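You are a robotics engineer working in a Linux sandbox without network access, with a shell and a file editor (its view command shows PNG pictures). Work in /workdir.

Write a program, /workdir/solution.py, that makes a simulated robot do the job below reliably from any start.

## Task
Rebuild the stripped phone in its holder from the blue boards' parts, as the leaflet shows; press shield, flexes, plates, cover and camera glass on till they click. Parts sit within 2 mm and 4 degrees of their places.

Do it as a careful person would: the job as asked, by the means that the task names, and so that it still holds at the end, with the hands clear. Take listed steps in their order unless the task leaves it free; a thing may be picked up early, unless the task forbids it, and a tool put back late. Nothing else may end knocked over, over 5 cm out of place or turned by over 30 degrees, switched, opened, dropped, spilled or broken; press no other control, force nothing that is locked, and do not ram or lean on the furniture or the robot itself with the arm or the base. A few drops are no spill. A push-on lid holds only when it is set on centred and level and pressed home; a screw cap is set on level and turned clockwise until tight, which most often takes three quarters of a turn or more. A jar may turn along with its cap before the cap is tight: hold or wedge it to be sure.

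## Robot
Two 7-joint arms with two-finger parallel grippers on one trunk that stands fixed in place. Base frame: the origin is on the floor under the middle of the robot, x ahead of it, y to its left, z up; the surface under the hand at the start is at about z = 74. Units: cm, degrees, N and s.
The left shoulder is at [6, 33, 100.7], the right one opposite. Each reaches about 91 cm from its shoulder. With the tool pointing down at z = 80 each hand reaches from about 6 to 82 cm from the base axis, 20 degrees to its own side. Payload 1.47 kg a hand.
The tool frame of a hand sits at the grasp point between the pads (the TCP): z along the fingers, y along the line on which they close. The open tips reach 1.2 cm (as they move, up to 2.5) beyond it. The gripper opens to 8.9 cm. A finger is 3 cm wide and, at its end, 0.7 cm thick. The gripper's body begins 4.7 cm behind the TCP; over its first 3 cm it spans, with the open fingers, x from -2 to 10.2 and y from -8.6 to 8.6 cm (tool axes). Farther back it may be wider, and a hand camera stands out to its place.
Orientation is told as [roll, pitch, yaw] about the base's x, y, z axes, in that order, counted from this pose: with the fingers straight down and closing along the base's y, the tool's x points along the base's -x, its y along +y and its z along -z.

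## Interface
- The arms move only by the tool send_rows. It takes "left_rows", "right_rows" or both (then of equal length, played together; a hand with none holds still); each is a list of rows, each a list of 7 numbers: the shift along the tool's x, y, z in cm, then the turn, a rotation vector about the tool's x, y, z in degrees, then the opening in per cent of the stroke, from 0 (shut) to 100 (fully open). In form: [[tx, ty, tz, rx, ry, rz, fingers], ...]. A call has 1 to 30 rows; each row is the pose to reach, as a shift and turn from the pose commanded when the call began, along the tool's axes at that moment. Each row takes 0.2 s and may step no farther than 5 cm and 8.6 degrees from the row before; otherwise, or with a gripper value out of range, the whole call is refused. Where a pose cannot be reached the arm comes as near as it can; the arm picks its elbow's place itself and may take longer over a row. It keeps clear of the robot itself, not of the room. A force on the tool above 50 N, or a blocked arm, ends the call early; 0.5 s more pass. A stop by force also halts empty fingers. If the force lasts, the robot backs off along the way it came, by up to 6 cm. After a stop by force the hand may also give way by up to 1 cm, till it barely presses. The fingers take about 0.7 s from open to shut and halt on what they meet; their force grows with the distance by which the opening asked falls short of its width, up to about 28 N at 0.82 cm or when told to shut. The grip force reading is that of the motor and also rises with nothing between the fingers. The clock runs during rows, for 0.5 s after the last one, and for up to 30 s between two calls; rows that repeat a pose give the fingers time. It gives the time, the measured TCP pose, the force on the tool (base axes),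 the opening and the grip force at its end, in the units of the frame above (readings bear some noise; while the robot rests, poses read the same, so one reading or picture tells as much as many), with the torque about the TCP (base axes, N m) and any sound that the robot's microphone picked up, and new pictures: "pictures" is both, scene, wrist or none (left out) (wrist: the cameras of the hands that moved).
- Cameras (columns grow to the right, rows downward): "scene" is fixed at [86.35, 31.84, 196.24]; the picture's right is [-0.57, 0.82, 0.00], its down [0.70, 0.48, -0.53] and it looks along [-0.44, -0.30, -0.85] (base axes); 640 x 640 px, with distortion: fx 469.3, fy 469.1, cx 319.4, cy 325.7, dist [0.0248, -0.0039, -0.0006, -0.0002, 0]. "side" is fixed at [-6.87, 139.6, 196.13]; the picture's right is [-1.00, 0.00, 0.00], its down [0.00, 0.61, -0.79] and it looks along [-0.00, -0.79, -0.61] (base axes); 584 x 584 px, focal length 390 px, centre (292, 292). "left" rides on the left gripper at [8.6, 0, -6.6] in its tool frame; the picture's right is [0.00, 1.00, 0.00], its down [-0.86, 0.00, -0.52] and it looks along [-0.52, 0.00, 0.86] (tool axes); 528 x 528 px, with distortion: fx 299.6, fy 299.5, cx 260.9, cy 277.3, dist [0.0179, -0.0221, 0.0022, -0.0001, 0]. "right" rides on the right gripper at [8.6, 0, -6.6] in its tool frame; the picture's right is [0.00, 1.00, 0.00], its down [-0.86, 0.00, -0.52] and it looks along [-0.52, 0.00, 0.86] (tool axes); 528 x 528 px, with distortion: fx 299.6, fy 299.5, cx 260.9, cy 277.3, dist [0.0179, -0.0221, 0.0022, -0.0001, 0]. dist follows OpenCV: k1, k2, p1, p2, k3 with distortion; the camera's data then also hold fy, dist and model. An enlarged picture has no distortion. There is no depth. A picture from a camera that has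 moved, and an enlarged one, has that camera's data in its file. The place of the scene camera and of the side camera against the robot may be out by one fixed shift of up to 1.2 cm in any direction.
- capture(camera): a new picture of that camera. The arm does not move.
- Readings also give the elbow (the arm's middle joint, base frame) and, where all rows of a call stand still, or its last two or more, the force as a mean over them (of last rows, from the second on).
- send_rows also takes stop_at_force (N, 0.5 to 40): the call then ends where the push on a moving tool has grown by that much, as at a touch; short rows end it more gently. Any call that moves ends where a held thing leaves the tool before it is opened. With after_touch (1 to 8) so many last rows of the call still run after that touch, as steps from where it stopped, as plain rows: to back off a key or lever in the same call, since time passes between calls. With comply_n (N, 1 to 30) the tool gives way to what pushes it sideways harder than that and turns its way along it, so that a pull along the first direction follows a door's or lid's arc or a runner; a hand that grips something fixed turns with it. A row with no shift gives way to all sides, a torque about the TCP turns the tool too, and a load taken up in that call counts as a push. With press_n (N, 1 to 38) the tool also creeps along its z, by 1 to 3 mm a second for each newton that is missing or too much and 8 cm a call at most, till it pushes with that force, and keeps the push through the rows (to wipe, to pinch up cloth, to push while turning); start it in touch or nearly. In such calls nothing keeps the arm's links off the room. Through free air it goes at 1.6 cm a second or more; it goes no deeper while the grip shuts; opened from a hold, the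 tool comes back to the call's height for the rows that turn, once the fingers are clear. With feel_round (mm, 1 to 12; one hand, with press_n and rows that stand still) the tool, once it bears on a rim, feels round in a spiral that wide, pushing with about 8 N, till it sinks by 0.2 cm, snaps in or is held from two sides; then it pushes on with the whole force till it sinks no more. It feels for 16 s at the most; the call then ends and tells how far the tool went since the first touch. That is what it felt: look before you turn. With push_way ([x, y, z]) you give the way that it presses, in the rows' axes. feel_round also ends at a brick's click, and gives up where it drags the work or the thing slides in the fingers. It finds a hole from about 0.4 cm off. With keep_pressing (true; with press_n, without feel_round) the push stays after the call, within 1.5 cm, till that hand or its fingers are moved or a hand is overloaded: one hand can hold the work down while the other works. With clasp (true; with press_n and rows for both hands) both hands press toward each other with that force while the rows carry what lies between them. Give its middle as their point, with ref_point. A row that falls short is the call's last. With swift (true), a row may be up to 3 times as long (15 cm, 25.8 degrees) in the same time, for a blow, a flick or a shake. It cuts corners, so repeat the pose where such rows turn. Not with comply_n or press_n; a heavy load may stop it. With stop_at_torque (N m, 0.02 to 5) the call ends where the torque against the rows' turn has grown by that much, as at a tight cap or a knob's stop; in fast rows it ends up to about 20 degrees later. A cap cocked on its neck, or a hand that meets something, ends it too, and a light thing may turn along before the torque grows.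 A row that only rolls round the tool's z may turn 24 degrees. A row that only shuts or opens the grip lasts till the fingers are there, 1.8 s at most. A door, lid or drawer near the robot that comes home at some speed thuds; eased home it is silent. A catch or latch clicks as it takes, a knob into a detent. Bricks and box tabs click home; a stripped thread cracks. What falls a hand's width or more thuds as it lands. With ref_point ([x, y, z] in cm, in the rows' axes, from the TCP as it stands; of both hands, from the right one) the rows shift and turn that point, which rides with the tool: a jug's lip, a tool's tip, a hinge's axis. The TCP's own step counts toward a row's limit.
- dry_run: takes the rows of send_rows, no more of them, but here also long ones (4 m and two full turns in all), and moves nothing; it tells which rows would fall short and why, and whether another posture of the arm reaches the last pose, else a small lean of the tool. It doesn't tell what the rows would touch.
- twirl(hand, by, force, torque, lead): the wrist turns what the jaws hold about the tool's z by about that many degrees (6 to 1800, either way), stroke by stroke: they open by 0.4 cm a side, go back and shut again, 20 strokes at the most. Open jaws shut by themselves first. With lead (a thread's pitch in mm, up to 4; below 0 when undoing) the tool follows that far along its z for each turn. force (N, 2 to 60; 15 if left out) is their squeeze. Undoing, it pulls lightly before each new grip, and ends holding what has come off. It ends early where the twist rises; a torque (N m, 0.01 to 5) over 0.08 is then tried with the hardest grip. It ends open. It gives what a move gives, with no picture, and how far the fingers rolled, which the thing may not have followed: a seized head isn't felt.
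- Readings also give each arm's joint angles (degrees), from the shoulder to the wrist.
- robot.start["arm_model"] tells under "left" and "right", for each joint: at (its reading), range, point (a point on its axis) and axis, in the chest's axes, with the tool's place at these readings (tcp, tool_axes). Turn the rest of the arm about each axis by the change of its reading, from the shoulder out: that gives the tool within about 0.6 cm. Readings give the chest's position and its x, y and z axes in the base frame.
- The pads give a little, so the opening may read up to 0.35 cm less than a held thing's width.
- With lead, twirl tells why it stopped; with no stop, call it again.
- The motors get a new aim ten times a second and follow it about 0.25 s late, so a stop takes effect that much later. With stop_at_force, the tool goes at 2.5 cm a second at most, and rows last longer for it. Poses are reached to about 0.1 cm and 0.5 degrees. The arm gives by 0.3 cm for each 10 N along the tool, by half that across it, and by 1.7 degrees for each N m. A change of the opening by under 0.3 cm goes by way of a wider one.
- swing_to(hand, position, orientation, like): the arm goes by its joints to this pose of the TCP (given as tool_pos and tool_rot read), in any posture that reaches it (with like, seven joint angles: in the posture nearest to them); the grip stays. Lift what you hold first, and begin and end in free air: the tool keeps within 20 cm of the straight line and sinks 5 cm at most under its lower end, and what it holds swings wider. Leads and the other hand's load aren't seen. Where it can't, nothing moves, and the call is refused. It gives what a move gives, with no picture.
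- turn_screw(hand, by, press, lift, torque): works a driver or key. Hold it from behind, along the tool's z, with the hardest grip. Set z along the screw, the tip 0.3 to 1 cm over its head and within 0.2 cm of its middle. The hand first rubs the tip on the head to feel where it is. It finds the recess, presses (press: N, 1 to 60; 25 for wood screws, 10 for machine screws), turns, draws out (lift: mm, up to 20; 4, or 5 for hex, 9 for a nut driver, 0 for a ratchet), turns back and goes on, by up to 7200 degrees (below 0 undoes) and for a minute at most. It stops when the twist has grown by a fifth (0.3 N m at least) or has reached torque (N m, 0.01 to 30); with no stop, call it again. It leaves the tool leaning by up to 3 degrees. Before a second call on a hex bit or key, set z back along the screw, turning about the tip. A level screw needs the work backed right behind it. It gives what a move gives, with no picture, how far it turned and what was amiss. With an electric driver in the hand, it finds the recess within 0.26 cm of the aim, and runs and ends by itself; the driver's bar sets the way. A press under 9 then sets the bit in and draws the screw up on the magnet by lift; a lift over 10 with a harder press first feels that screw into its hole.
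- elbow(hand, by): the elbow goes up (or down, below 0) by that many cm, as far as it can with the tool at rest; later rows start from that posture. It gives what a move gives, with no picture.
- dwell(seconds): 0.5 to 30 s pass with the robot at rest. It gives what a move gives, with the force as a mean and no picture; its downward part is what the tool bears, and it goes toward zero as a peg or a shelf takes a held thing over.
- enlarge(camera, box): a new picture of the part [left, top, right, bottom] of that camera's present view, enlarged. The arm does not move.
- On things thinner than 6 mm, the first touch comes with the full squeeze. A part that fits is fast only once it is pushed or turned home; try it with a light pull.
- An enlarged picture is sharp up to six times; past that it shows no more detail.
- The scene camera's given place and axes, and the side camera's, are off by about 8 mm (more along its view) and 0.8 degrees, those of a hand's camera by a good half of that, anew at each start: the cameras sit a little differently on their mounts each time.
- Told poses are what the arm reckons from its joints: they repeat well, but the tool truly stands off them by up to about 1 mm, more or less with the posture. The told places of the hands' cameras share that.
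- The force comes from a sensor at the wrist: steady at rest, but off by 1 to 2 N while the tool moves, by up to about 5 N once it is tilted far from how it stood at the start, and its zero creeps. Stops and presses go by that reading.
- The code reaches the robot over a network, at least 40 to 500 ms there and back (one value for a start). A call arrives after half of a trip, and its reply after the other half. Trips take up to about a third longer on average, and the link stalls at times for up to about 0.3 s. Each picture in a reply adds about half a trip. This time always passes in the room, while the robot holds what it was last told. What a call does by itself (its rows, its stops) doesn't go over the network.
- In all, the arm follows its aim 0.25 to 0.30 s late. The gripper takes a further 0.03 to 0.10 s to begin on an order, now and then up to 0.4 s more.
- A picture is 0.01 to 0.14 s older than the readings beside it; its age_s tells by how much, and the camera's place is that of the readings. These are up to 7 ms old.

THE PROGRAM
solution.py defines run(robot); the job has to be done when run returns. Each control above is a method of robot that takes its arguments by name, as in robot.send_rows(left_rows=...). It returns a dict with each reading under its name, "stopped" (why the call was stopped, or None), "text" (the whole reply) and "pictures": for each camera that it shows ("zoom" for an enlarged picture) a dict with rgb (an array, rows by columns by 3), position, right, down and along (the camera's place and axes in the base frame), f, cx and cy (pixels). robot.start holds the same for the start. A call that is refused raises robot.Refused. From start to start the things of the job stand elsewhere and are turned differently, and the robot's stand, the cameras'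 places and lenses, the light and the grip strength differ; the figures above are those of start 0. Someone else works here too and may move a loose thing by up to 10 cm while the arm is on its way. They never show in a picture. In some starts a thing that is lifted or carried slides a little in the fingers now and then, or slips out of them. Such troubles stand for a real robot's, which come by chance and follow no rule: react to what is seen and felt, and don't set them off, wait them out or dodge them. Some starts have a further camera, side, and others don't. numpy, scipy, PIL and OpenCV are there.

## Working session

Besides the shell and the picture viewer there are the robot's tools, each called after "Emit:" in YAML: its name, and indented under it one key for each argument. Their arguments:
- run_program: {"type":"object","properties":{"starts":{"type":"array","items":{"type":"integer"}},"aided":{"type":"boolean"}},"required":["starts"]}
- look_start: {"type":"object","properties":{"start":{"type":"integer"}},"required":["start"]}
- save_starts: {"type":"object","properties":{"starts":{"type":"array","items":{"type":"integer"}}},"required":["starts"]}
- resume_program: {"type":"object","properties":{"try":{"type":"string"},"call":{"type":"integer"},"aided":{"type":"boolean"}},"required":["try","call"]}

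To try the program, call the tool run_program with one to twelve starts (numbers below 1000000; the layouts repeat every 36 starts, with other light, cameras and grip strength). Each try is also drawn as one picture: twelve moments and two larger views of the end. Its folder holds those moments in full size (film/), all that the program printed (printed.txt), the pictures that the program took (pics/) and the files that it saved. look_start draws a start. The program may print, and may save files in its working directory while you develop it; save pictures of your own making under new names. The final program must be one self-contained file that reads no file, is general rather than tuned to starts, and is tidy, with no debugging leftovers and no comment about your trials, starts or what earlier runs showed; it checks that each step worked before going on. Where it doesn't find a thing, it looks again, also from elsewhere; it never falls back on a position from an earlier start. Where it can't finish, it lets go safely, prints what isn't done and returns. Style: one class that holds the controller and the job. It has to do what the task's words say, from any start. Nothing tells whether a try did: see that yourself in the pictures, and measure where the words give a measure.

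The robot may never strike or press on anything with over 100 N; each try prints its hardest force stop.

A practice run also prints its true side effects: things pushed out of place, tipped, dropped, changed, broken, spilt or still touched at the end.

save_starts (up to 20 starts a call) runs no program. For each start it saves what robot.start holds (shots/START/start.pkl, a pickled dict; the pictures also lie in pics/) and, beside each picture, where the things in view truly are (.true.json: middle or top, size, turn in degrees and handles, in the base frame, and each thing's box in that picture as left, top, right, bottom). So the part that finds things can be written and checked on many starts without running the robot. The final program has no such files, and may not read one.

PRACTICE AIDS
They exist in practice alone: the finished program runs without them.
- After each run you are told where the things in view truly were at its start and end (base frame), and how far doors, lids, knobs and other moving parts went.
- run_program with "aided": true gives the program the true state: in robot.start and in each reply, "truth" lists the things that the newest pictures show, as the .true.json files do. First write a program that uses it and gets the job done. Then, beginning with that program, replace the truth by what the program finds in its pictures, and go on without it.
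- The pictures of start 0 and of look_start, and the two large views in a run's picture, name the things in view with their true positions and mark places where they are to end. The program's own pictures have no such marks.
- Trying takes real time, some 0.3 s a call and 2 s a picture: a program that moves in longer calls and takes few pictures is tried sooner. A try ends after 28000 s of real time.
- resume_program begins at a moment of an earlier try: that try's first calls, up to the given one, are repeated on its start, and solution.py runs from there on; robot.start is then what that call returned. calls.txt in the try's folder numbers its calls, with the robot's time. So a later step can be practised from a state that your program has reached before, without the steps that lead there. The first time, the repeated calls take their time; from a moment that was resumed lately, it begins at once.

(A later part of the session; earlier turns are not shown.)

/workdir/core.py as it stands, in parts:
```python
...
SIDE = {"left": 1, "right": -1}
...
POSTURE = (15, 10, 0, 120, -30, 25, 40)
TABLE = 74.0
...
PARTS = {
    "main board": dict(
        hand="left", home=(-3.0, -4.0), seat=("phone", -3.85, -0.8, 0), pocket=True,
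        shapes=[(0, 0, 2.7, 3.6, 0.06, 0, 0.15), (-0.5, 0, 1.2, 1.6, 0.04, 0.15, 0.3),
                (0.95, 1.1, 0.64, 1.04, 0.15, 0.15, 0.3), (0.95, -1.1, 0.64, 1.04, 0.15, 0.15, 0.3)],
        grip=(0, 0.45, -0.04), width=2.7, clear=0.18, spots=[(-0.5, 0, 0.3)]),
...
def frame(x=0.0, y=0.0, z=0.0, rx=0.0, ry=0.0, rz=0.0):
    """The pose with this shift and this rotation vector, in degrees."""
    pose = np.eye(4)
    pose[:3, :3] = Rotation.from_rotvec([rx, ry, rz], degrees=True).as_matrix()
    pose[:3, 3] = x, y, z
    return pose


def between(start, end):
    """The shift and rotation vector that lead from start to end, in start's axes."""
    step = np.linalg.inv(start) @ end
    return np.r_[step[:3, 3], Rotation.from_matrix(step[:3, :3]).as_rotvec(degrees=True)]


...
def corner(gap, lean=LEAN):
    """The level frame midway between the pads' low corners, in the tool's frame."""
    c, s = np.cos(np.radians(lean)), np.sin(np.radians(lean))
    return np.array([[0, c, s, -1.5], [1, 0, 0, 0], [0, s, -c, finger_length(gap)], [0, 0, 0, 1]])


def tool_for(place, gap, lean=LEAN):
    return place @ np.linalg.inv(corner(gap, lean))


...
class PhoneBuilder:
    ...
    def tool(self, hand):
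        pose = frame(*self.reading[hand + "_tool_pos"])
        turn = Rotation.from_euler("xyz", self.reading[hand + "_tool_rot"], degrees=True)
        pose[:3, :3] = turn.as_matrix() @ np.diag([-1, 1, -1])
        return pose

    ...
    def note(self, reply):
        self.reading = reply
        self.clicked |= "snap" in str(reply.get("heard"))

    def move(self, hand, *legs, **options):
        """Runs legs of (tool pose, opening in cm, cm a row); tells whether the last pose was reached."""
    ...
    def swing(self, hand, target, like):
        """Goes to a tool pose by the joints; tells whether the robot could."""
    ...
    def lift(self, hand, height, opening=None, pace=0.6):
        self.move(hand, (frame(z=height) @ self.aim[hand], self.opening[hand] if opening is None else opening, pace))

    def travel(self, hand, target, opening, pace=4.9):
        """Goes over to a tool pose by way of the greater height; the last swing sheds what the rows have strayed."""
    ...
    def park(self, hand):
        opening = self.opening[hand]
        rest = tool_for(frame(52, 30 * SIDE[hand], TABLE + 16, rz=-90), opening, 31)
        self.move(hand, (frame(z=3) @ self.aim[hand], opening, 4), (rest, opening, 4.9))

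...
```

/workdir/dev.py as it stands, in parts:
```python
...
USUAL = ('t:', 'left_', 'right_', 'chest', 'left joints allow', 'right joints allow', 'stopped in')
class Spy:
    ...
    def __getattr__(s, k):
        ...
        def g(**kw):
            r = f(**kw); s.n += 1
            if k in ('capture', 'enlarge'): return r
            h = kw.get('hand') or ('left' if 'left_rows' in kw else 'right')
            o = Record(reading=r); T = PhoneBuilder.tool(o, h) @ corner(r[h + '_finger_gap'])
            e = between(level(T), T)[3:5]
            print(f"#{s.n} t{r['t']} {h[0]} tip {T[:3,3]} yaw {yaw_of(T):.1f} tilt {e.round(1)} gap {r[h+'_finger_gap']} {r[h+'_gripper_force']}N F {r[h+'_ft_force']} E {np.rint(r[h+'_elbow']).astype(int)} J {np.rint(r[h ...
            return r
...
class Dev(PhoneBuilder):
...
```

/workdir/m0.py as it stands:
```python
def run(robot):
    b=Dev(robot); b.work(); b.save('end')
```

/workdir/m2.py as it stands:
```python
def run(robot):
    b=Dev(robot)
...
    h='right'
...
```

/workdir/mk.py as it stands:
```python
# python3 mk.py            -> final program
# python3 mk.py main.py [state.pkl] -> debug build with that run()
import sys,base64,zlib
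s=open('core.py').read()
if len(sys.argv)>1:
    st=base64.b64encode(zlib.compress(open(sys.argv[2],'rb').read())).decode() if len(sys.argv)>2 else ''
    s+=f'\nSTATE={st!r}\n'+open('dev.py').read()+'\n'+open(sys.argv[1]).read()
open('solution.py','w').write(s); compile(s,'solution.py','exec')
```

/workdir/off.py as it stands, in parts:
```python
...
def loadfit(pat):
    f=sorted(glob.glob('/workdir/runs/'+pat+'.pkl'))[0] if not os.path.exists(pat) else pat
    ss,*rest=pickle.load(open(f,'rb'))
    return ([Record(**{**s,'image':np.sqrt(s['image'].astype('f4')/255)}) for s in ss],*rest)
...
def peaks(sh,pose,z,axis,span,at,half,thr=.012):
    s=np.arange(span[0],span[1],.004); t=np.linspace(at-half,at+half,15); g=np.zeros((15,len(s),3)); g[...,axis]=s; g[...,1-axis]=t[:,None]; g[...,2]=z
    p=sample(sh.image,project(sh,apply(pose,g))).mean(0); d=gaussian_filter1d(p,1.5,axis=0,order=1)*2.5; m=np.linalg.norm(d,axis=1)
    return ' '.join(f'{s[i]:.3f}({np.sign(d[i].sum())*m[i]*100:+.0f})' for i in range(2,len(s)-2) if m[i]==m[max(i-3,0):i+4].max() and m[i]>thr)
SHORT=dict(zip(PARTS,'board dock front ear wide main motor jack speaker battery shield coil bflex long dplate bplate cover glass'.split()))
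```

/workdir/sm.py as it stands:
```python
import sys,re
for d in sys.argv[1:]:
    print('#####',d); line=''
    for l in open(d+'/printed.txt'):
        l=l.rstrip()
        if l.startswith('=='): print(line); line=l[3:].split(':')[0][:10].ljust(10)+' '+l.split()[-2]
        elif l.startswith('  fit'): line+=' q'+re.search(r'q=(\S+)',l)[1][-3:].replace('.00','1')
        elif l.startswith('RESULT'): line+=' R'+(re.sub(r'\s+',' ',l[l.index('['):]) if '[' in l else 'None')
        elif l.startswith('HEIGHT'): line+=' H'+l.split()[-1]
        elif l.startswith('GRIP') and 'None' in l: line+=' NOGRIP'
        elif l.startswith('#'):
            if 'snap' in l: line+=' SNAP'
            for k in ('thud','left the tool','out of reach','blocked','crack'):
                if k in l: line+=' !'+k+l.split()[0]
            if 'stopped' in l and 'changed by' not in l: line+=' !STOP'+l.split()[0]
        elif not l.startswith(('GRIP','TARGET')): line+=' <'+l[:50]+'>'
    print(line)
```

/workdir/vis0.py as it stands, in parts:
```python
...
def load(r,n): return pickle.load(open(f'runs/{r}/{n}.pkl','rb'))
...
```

View /workdir/tmp/a.png

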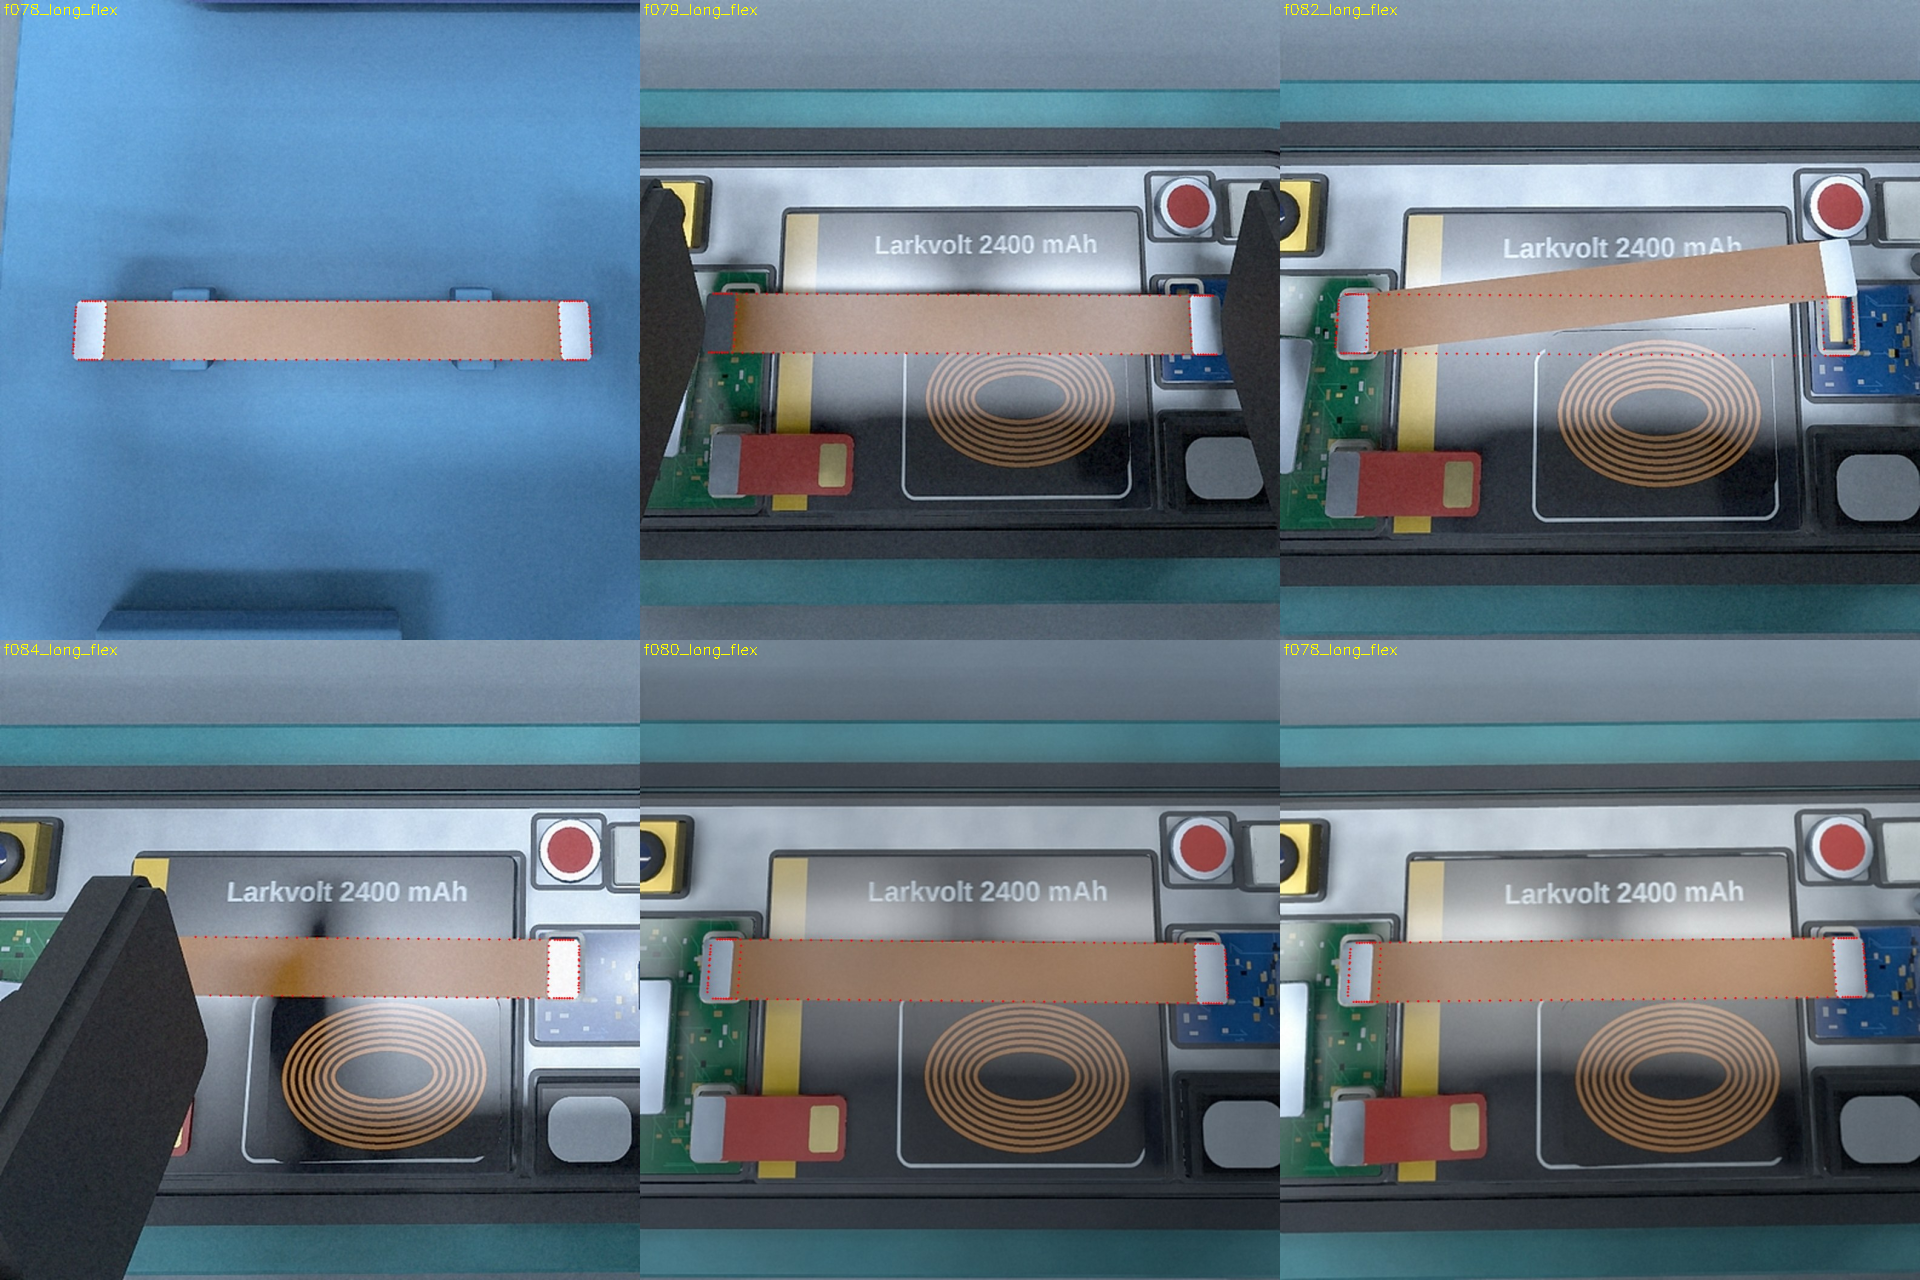

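View /workdir/runs/019_start3/film.png

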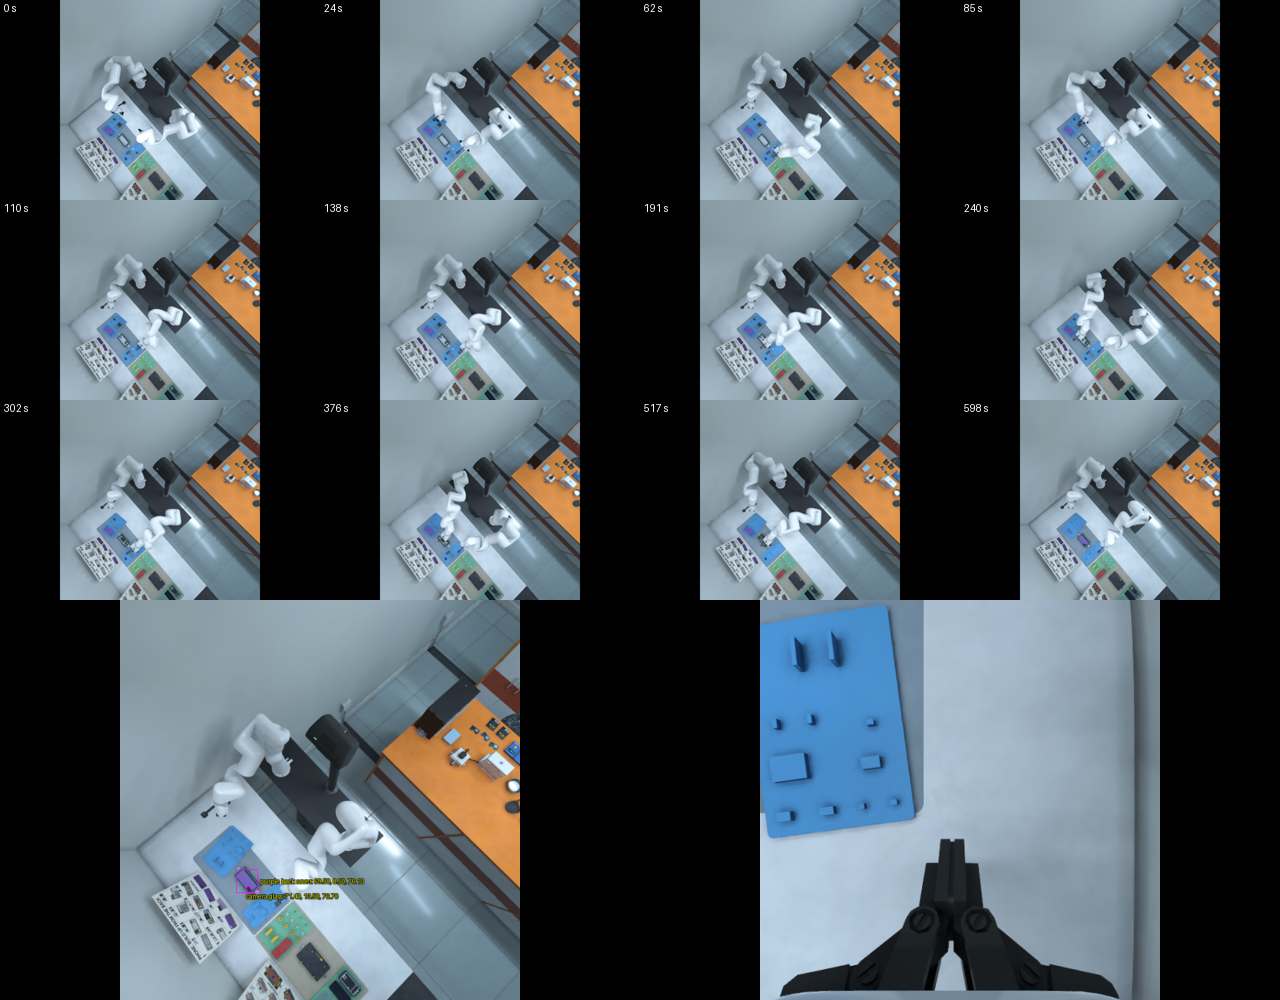

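```bash
cd /workdir
python3 - <<'E'
d=open('dev.py').read()
d=d.replace('''F {r[h+'_ft_force']}", str''','''F {r[h+'_ft_force']} E {np.rint(r[h+'_elbow']).astype(int)} J {np.rint(r[h+'_joint angles']).astype(int)}", str''')
d=d.replace("l.strip().startswith(USUAL) and","l.strip().startswith(USUAL+('hardest','stops so')) and")
open('dev.py','w').write(d)
open('m2.py','w').write('''def run(robot):
    b=Dev(robot)
    for h in SIDE:
        b.swing(h, tool_for(frame(60, 18 * SIDE[h], TABLE + 21, rz=-90), 5, 31), POSTURE); b.move(h,(b.aim[h],2,1))
    b.park('left')
    h='right'
    def go(x,y,yaw=-90): b.travel(h,tool_for(frame(x,y,80,rz=yaw),2),2)
    for k in range(2):
        for p in ((56,-22,-82),(70,3),(62,-19,-82),(70,7),(67,-10,-82),(70,12)): go(*p)
    b.note(b.robot.elbow(hand=h,by=15)); go(56,-22,-82); go(70,3)
    b.swing(h,b.aim[h],POSTURE); go(56,-22,-117); b.swing(h,b.aim[h],POSTURE); go(70,3); go(84,-17,-78); b.swing(h,b.aim[h],POSTURE)
    b.lift(h,6,pace=3); b.swing(h,tool_for(frame(52, -30, TABLE + 16, rz=-90), 2, 31),POSTURE); go(56,-22,-82)
''')
E
python3 mk.py m2.py
```

```text
(no output)
```

Emit:
run_program:
  starts: [3]

```text
start 3: the program ran to its end; ended at 91 s after 47 calls; force stops 0; side effects: none; picture: runs/020_start3/film.png
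truly, at the start (base frame, cm): green main board middle [66.5, 30.5, 75.5], turned -92.0 degrees; blue dock board middle [55.1, -8.7, 75.5], turned -82.0 degrees; ear speaker middle [59.0, 32.0, 75.5], turned -92.0 degrees; front camera middle [58.9, 27.8, 75.6], turned -92.0 degrees; main camera middle [58.8, 23.6, 75.7], turned -92.0 degrees; wide camera middle [62.6, 23.4, 75.7], turned -92.0 degrees; speaker box middle [55.8, -14.1, 75.6], turned -82.0 degrees; coin motor middle [56.3, -18.4, 75.5], turned -82.0 degrees; headphone jack middle [56.9, -22.4, 75.6], turned -82.0 degrees; slim battery middle [61.2, -9.3, 75.5], turned -82.0 degrees; charging coil middle [61.8, -19.5, 75.4], turned -82.0 degrees; chip shield middle [67.1, 24.5, 75.3], turned -92.0 degrees; long flex middle [67.0, -9.7, 75.2], turned -82.0 degrees; battery flex middle [66.9, -19.4, 75.2], turned -82.0 degrees; board cover plate middle [73.4, 29.5, 75.4], turned -92.0 degrees; dock cover plate middle [74.3, 23.7, 75.4], turned -92.0 degrees
truly, at the end (base frame, cm): green main board middle [66.5, 30.5, 75.5], turned -92.0 degrees; blue dock board middle [55.1, -8.7, 75.5], turned -82.0 degrees; ear speaker middle [59.0, 32.0, 75.5], turned -92.0 degrees; front camera middle [58.9, 27.8, 75.6], turned -92.0 degrees; main camera middle [58.8, 23.6, 75.7], turned -92.0 degrees; wide camera middle [62.6, 23.4, 75.7], turned -92.0 degrees; speaker box middle [55.8, -14.1, 75.6], turned -82.0 degrees; coin motor middle [56.3, -18.4, 75.5], turned -82.0 degrees; headphone jack middle [56.9, -22.4, 75.6], turned -82.0 degrees; slim battery middle [61.2, -9.3, 75.5], turned -82.0 degrees; charging coil middle [61.8, -19.5, 75.4], turned -82.0 degrees; chip shield middle [67.1, 24.5,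 75.3], turned -92.0 degrees; long flex middle [67.0, -9.7, 75.2], turned -82.0 degrees; battery flex middle [66.9, -19.4, 75.2], turned -82.0 degrees; board cover plate middle [73.4, 29.5, 75.4], turned -92.0 degrees; dock cover plate middle [74.3, 23.7, 75.4], turned -92.0 degrees
  80.019] yaw -81.9 tilt [0.3 0.1] gap 2.0 0.2N F [-0.1, 0.2, 0.1] E [ 17 -33 128] J [  -5   12   15  132 -158   10  158] 
#32 t65.1 r tip [ 56.006 -22.001  79.998] yaw -82.1 tilt [0.2 0. ] gap 2.0 0.0N F [-0.3, 0.6, 0.3] E [ 17 -33 128] J [  -5   12   15  132 -158   10  157] 
#33 t67.1 r tip [70.049  3.031 80.104] yaw -90.2 tilt [-0.1  0.1] gap 2.0 0.2N F [0.9, -0.6, 0.5] E [ 28 -23 118] J [ 22  44  14  89 -82  29  97] 
#34 t68.2 r tip [69.953  3.031 79.995] yaw -90.2 tilt [0.  0.1] gap 2.0 0.0N F [-0.1, 0.0, 0.0] E [ 28 -23 118] J [ 22  44  13  89 -82  29  98] 
#35 t70.0 r tip [69.983  3.003 79.965] yaw -90.0 tilt [0.  0.1] gap 2.0 0.1N F [-0.1, -0.1, 0.1] E [ 23 -15 117] J [ 53  47 -28  93 -43  10  80] 
#36 t72.0 r tip [ 55.905 -21.954  80.013] yaw -116.7 tilt [-0.2  0.3] gap 2.0 0.0N F [0.3, -0.2, 0.1] E [ 11 -14 123] J [ 90  37 -75 139 -57   0 112] 
#37 t73.0 r tip [ 56.006 -21.953  80.034] yaw -116.8 tilt [-0.1  0.1] gap 2.04 0.1N F [0.3, 0.3, -0.1] E [ 11 -15 123] J [ 90  36 -75 139 -57   0 112] 
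#38 t74.0 r tip [ 56.006 -21.963  80.034] yaw -116.8 tilt [-0.1  0.1] gap 2.04 0.0N F [0.5, 0.0, 0.3] E [ 11 -15 123] J [ 90  36 -75 139 -57   0 112] 
#39 t76.1 r tip [69.988  3.072 79.996] yaw -90.1 tilt [0.1 0.1] gap 2.0 0.1N F [0.3, 0.3, 0.4] E [ 23 -15 117] J [ 53  47 -28  93 -43  10  80] 
#40 t77.2 r tip [70.003  2.986 80.038] yaw -90.1 tilt [0.2 0.1] gap 2.0 0.1N F [0.1, 0.2, 0.1] E [ 23 -15 117] J [ 53  47 -28  93 -43  10  80] 
#41 t80.1 r tip [ 83.945 -16.97   79.994] yaw -78.0 tilt [-0.1 -0.1] gap 2.0 0.0N F [-0.2, 0.3, 0.6] E [ 33 -32 113] J [  1  55  10  79 -43   3  33] 
#42 t81.9 r tip [ 84.029 -17.019  80.025] yaw -78.0 tilt [ 0.  -0.1] gap 2.0 0.1N F [-0.1, 0.1, 0.0] E [ 33 -32 113] J [  1  55  10  79 -43   3  33] 
#43 t83.8 r tip [ 84.068 -17.04   80.025] yaw -77.9 tilt [0. 0.] gap 2.0 0.0N F [0.6, 0.0, 0.4] E [ 32 -28 114] J [11 53  1 82  2 -1 -3] 
#44 t85.0 r tip [ 84.022 -16.972  85.944] yaw -77.9 tilt [-0.1  0. ] gap 2.04 0.0N F [0.1, 0.0, -0.5] E [ 30 -28 117] J [12 47  0 83  2  5 -2] 
#45 t87.5 r tip [ 51.992 -30.004  89.987] yaw -89.9 tilt [-13.9  -0.1] gap 2.0 0.0N F [0.3, 0.3, 0.2] E [  4 -36 130] J [ 24 -14 -23 151 -26  13  24] 
#46 t89.8 r tip [ 55.964 -22.006  79.995] yaw -81.9 tilt [0.  0.3] gap 2.0 0.0N F [0.1, -0.2, 0.3] E [ 18 -35 128] J [ -20   14   30  132 -153   11  149] 
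#47 t90.8 r tip [ 55.965 -21.989  80.015] yaw -81.9 tilt [0.  0.2] gap 2.0 0.0N F [0.0, 0.0, 0.2] E [ 18 -35 128] J [ -20   14   30  132 -153   11  149]
```

```bash
cd /workdir && python3 mk.py; sed -E 's/tilt.*N F \[[^]]*\]//' runs/020_start3/printed.txt | cut -c1-220
```

```text
#1 t4.6 l tip [59.5   18.005 95.927] yaw -90.0  E [ 11  31 130] J [ 20   1  -4 126 -21  25  34] 
#2 t6.2 l tip [60.147 17.979 94.787] yaw -90.1  E [ 11  31 130] J [ 20   1  -4 126 -21  25  34] 
#3 t10.6 r tip [ 59.496 -18.026  95.888] yaw -89.9  E [ 11 -31 130] J [ 30   1 -14 126 -20  25  33] 
#4 t12.4 r tip [ 60.151 -17.991  94.787] yaw -89.8  E [ 11 -31 130] J [ 30   1 -14 126 -20  24  33] 
#5 t14.3 l tip [51.947 30.034 90.007] yaw -90.1  E [  4  35 130] J [ 15 -14 -13 151 -19  12  18] 
#6 t16.6 r tip [ 55.987 -22.043  79.963] yaw -82.1  E [ 17 -32 128] J [  -1   12   11  131 -159    9  159] 
#7 t17.6 r tip [ 55.987 -22.003  80.053] yaw -82.1  E [ 17 -32 128] J [  -1   12   11  131 -158    9  159] 
#8 t19.9 r tip [69.953  3.05  79.976] yaw -90.0  E [ 28 -22 118] J [ 24  44  10  89 -80  27  97] 
#9 t21.0 r tip [69.993  3.    80.005] yaw -90.0  E [ 28 -22 118] J [ 24  44  10  89 -80  27  97] 
#10 t23.6 r tip [ 62.062 -18.876  80.004] yaw -81.8  E [ 22 -32 126] J [   0   22   11  119 -142    7  140] 
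#11 t25.5 r tip [ 61.983 -19.008  79.974] yaw -81.9  E [ 22 -33 126] J [  -2   22   13  119 -141    8  138] 
#12 t27.5 r tip [69.939  6.961 80.002] yaw -90.2  E [ 28 -21 116] J [ 26  48  14  82 -78  33  94] 
#13 t28.5 r tip [69.969  6.969 79.994] yaw -90.1  E [ 28 -21 116] J [ 26  48  14  82 -78  32  95] 
#14 t30.2 r tip [ 66.976 -10.049  79.955] yaw -82.1  E [ 25 -28 123] J [  12   32    6  107 -111    9  116] 
#15 t31.3 r tip [66.996 -9.908 80.015] yaw -82.0  E [ 25 -28 123] J [  12   32    6  107 -111    9  115] 
#16 t33.3 r tip [69.943 12.07  80.026] yaw -90.0  E [ 28 -18 113] J [ 31  55  14  72 -73  37  90] 
#17 t34.4 r tip [69.973 12.04  80.025] yaw -90.0  E [ 28 -18 113] J [ 31  55  14  71 -73  37  90] 
#18 t37.6 r tip [ 56.005 -21.98   79.975] yaw -82.0  E [ 17 -32 128] J [  -3   13   14  131 -159    9  158] 
#19 t39.4 r tip [ 56.    -21.99   79.977] yaw -82.0  E [ 17 -32 128] J [  -4   13   14  131 -159    9  159] 
#20 t42.2 r tip [70.053  2.895 79.965] yaw -90.2  E [ 28 -23 118] J [ 23  44  12  89 -82  28  98] 
#21 t44.0 r tip [69.963  3.005 79.986] yaw -90.2  E [ 28 -23 118] J [ 23  44  12  89 -82  28  98] 
#22 t46.0 r tip [ 61.952 -18.994  80.036] yaw -82.1  E [ 22 -32 126] J [  -2   22   13  119 -141    8  140] 
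#23 t47.1 r tip [ 61.937 -18.955  79.965] yaw -82.1  E [ 22 -33 126] J [  -4   22   15  120 -140    8  137] 
#24 t49.9 r tip [70.053  6.864 80.085] yaw -89.9  E [ 28 -21 116] J [ 24  49  16  82 -80  34  95] 
#25 t51.7 r tip [69.993  6.934 79.975] yaw -89.9  E [ 29 -21 116] J [ 24  49  16  82 -80  34  95] 
#26 t54.2 r tip [66.981 -9.864 80.014] yaw -82.0  E [ 25 -29 123] J [  10   32    8  107 -110   10  114] 
#27 t56.1 r tip [ 66.985 -10.003  80.045] yaw -82.0  E [ 25 -29 123] J [  10   32    8  107 -111   10  114] 
#28 t58.7 r tip [70.068 11.935 79.996] yaw -89.8  E [ 29 -18 113] J [ 30  55  16  72 -75  38  91] 
#29 t60.5 r tip [69.968 11.995 79.976] yaw -89.8  E [ 29 -18 113] J [ 30  55  16  72 -75  38  91] 
#30 t61.6 r tip [69.968 11.994 79.996] yaw -89.9  E [ 29 -18 113] J [ 30  55  16  72 -75  38  91]  right hand out of reach, approached as far as the arm can: row 1
#31 t64.0 r tip [ 55.981 -21.924  80.019] yaw -81.9  E [ 17 -33 128] J [  -5   12   15  132 -158   10  158] 
#32 t65.1 r tip [ 56.006 -22.001  79.998] yaw -82.1  E [ 17 -33 128] J [  -5   12   15  132 -158   10  157] 
#33 t67.1 r tip [70.049  3.031 80.104] yaw -90.2  E [ 28 -23 118] J [ 22  44  14  89 -82  29  97] 
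#34 t68.2 r tip [69.953  3.031 79.995] yaw -90.2  E [ 28 -23 118] J [ 22  44  13  89 -82  29  98] 
#35 t70.0 r tip [69.983  3.003 79.965] yaw -90.0  E [ 23 -15 117] J [ 53  47 -28  93 -43  10  80] 
#36 t72.0 r tip [ 55.905 -21.954  80.013] yaw -116.7  E [ 11 -14 123] J [ 90  37 -75 139 -57   0 112] 
#37 t73.0 r tip [ 56.006 -21.953  80.034] yaw -116.8  E [ 11 -15 123] J [ 90  36 -75 139 -57   0 112] 
#38 t74.0 r tip [ 56.006 -21.963  80.034] yaw -116.8  E [ 11 -15 123] J [ 90  36 -75 139 -57   0 112] 
#39 t76.1 r tip [69.988  3.072 79.996] yaw -90.1  E [ 23 -15 117] J [ 53  47 -28  93 -43  10  80] 
#40 t77.2 r tip [70.003  2.986 80.038] yaw -90.1  E [ 23 -15 117] J [ 53  47 -28  93 -43  10  80] 
#41 t80.1 r tip [ 83.945 -16.97   79.994] yaw -78.0  E [ 33 -32 113] J [  1  55  10  79 -43   3  33] 
#42 t81.9 r tip [ 84.029 -17.019  80.025] yaw -78.0  E [ 33 -32 113] J [  1  55  10  79 -43   3  33] 
#43 t83.8 r tip [ 84.068 -17.04   80.025] yaw -77.9  E [ 32 -28 114] J [11 53  1 82  2 -1 -3] 
#44 t85.0 r tip [ 84.022 -16.972  85.944] yaw -77.9  E [ 30 -28 117] J [12 47  0 83  2  5 -2] 
#45 t87.5 r tip [ 51.992 -30.004  89.987] yaw -89.9  E [  4 -36 130] J [ 24 -14 -23 151 -26  13  24] 
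#46 t89.8 r tip [ 55.964 -22.006  79.995] yaw -81.9  E [ 18 -35 128] J [ -20   14   30  132 -153   11  149] 
#47 t90.8 r tip [ 55.965 -21.989  80.015] yaw -81.9  E [ 18 -35 128] J [ -20   14   30  132 -153   11  149] 
```

```bash
cd /workdir && cat > tmp/e1.py <<'E'
exec(open('off.py').read())
for r in ('019_start3','019_start15','019_start33'):
    o={'left':'','right':''}
    for n,P in PARTS.items():
        fs=sorted(glob.glob(f'runs/{r}/f*_'+n.replace(' ','_')+'.pkl'))
        shots,edges,guess,reach,spread,blocks,pose,q=loadfit(fs[1])
        e=between(shots[0].tool@corner(P['width']),pose); g=between(shots[0].tool@corner(P['width']),guess)
        o[P['hand']]+=f" {SHORT[n]}({e[0]:.3f},{e[1]-g[1]:.2f},{e[5]:.1f})"
    print(r); print(o['left']); print(o['right'])
shots,edges,guess,reach,spread,blocks,pose,q=loadfit('019_start15/f*charging_coil')
print(peaks(shots[0],pose,.1,0,(-1.9,1.9),0,.02)); print(peaks(shots[0],pose,.1,1,(-1.3,1.3),0,.02))
shots,edges,guess,reach,spread,blocks,pose,q=loadfit('019_start33/f*charging_coil')
print(peaks(shots[0],pose,.1,0,(-1.9,1.9),0,.02)); print(peaks(shots[0],pose,.1,1,(-1.3,1.3),0,.02))
E
python3 tmp/e1.py; python3 -c "
import pickle;s=pickle.load(open('/workdir/shots/3/start.pkl','rb'));print([(j['range']) for j in s['arm_model']['right']['joints']] if 'joints' in s['arm_model']['right'] else s['arm_model']['right'])"
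```

```text
019_start3
 board(0.006,0.02,-0.1) front(-0.002,-0.01,0.2) ear(0.002,-0.03,0.6) wide(0.004,-0.01,0.0) main(0.033,0.02,0.1) shield(-0.146,-0.09,-0.3) dplate(0.015,0.00,0.3) bplate(0.004,-0.02,0.0) glass(-0.011,0.01,-0.2)
 dock(0.000,0.01,-0.2) motor(0.000,0.10,0.0) jack(0.016,-0.03,0.3) speaker(-0.001,0.04,0.0) battery(0.034,-0.01,-0.3) coil(0.014,0.08,0.2) bflex(-0.002,-0.00,-0.2) long(0.004,0.00,-0.1) cover(0.006,0.05,0.2)
019_start15
 board(-0.006,0.01,-0.1) front(-0.003,0.01,-0.0) ear(-0.100,0.04,-0.2) wide(0.002,0.03,-0.2) main(0.029,0.04,-0.3) shield(-0.010,0.01,0.1) dplate(0.021,0.01,0.2) bplate(-0.009,-0.02,0.1) glass(-0.015,0.01,0.2)
 dock(0.024,-0.05,0.2) motor(0.005,-0.03,-0.0) jack(0.014,-0.03,-0.1) speaker(0.005,0.00,-0.3) battery(0.033,0.05,-0.3) coil(-0.018,-0.02,0.2) bflex(-0.016,-0.00,-0.0) long(-0.036,0.03,0.4) cover(0.008,-0.00,0.1)
019_start33
 board(-0.013,0.03,0.1) front(-0.000,0.01,-0.0) ear(-0.001,0.00,0.1) wide(0.008,-0.05,-0.2) main(0.036,0.08,-0.1) shield(0.042,-0.00,0.4) dplate(0.023,0.01,0.1) bplate(-0.000,-0.01,0.1) glass(-0.011,-0.01,0.1)
 dock(-0.009,-0.03,-0.3) motor(-0.001,-0.01,0.0) jack(0.014,-0.00,-0.0) speaker(-0.001,-0.01,-0.1) battery(0.022,0.02,0.2) coil(0.008,-0.06,-0.2) bflex(0.004,-0.08,0.1) long(-0.043,0.01,0.2) cover(0.032,0.01,0.1)
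-1.700(-12) -1.608(+2) -1.504(+12) -1.436(-9) -1.384(+12) -1.324(-9) -1.264(+12) -1.204(-10) -1.144(+11) -1.084(-10) -1.028(+11) -0.964(-10) -0.908(+11) -0.848(-10) -0.788(+9) -0.728(-9) 0.728(+12) 0.792(-14) 0.844(+12) 0.912(-14) 0.960(+14) 1.028(-13) 1.080(+14) 1.140(-13) 1.196(+17) 1.260(-15) 1.316(+18) 1.376(-17) 1.436(+19) 1.496(-19) 1.644(-2) 1.704(+14)
-1.152(-11) -1.016(+14) -0.956(-16) -0.916(+14) -0.848(-15) -0.808(+16) -0.748(-14) -0.708(+17) -0.648(-13) -0.604(+13) -0.540(-17) -0.508(+14) -0.440(-14) -0.400(+13) -0.332(-14) 0.328(+11) 0.388(-8) 0.436(+9) 0.500(-8) 0.540(+9) 0.600(-10) 0.644(+10) 0.704(-9) 0.744(+7) 0.804(-7) 0.848(+7) 0.916(-6) 0.948(+9) 1.008(-8) 1.156(-14)
-1.720(+5) -1.512(+6) -1.448(-5) -1.392(+6) -1.328(-5) -1.272(+5) -1.208(-5) -1.152(+5) -1.092(-5) -1.032(+5) -0.968(-5) -0.912(+4) -0.848(-5) -0.792(+5) -0.728(-5) 0.736(+8) 0.796(-8) 0.856(+7) 0.916(-7) 0.972(+7) 1.032(-6) 1.092(+7) 1.148(-7) 1.204(+7) 1.264(-7) 1.324(+8) 1.384(-9) 1.444(+8) 1.504(-9) 1.608(-1) 1.712(-9) 1.800(+1) 1.876(+1)
-1.156(-6) -1.024(+11) -0.956(-11) -0.920(+11) -0.856(-9) -0.808(+9) -0.752(-10) -0.708(+9) -0.652(-10) -0.608(+10) -0.540(-8) -0.504(+9) -0.440(-8) -0.400(+9) -0.332(-8) 0.332(+7) 0.392(-6) 0.436(+6) 0.508(-6) 0.536(+7) 0.600(-5) 0.640(+6) 0.704(-4) 0.748(+5) 0.812(-4) 0.860(+4) 0.920(-5) 0.952(+5) 1.012(-5) 1.084(-1) 1.160(-10)
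{'at': [83.02, -21.36, -49.6, 117.43, -16.53, 77.35, -140.84], 'range': [[-175.0, 175.0], [-116.0, 118.0], [-175.0, 175.0], [-3.0, 181.0], [-175.0, 175.0], [-95.0, 178.0], [-175.0, 175.0]], 'point': [[6.0, -33.0, 0.0], [6.0, -33.0, 0.0], [4.7, -43.59, 27.29], [9.06, -40.93, 28.53], [37.62, -20.5, 28.26], [37.62, -20.5, 28.26], [43.51, -15.71, 18.55]], 'axis': [[0.0, 0.0, 1.0], [-0.9926, 0.1216, 0.0], [-0.0443, -0.3615, 0.9313], [-0.5572, 0.7827, 0.2773], [0.7564, 0.6162, -0.2195], [-0.6316, 0.7753, -0.0003], [-0.0002, -0.0006, -1.0]], 'slides': [False, False, False, False, False, False, False], 'tcp': [43.51, -15.72, 3.57], 'tool_axes': [[-1.0, -0.0001, 0.0002], [-0.0001, 1.0, -0.0006], [-0.0002, -0.0006, -1.0]]}
```

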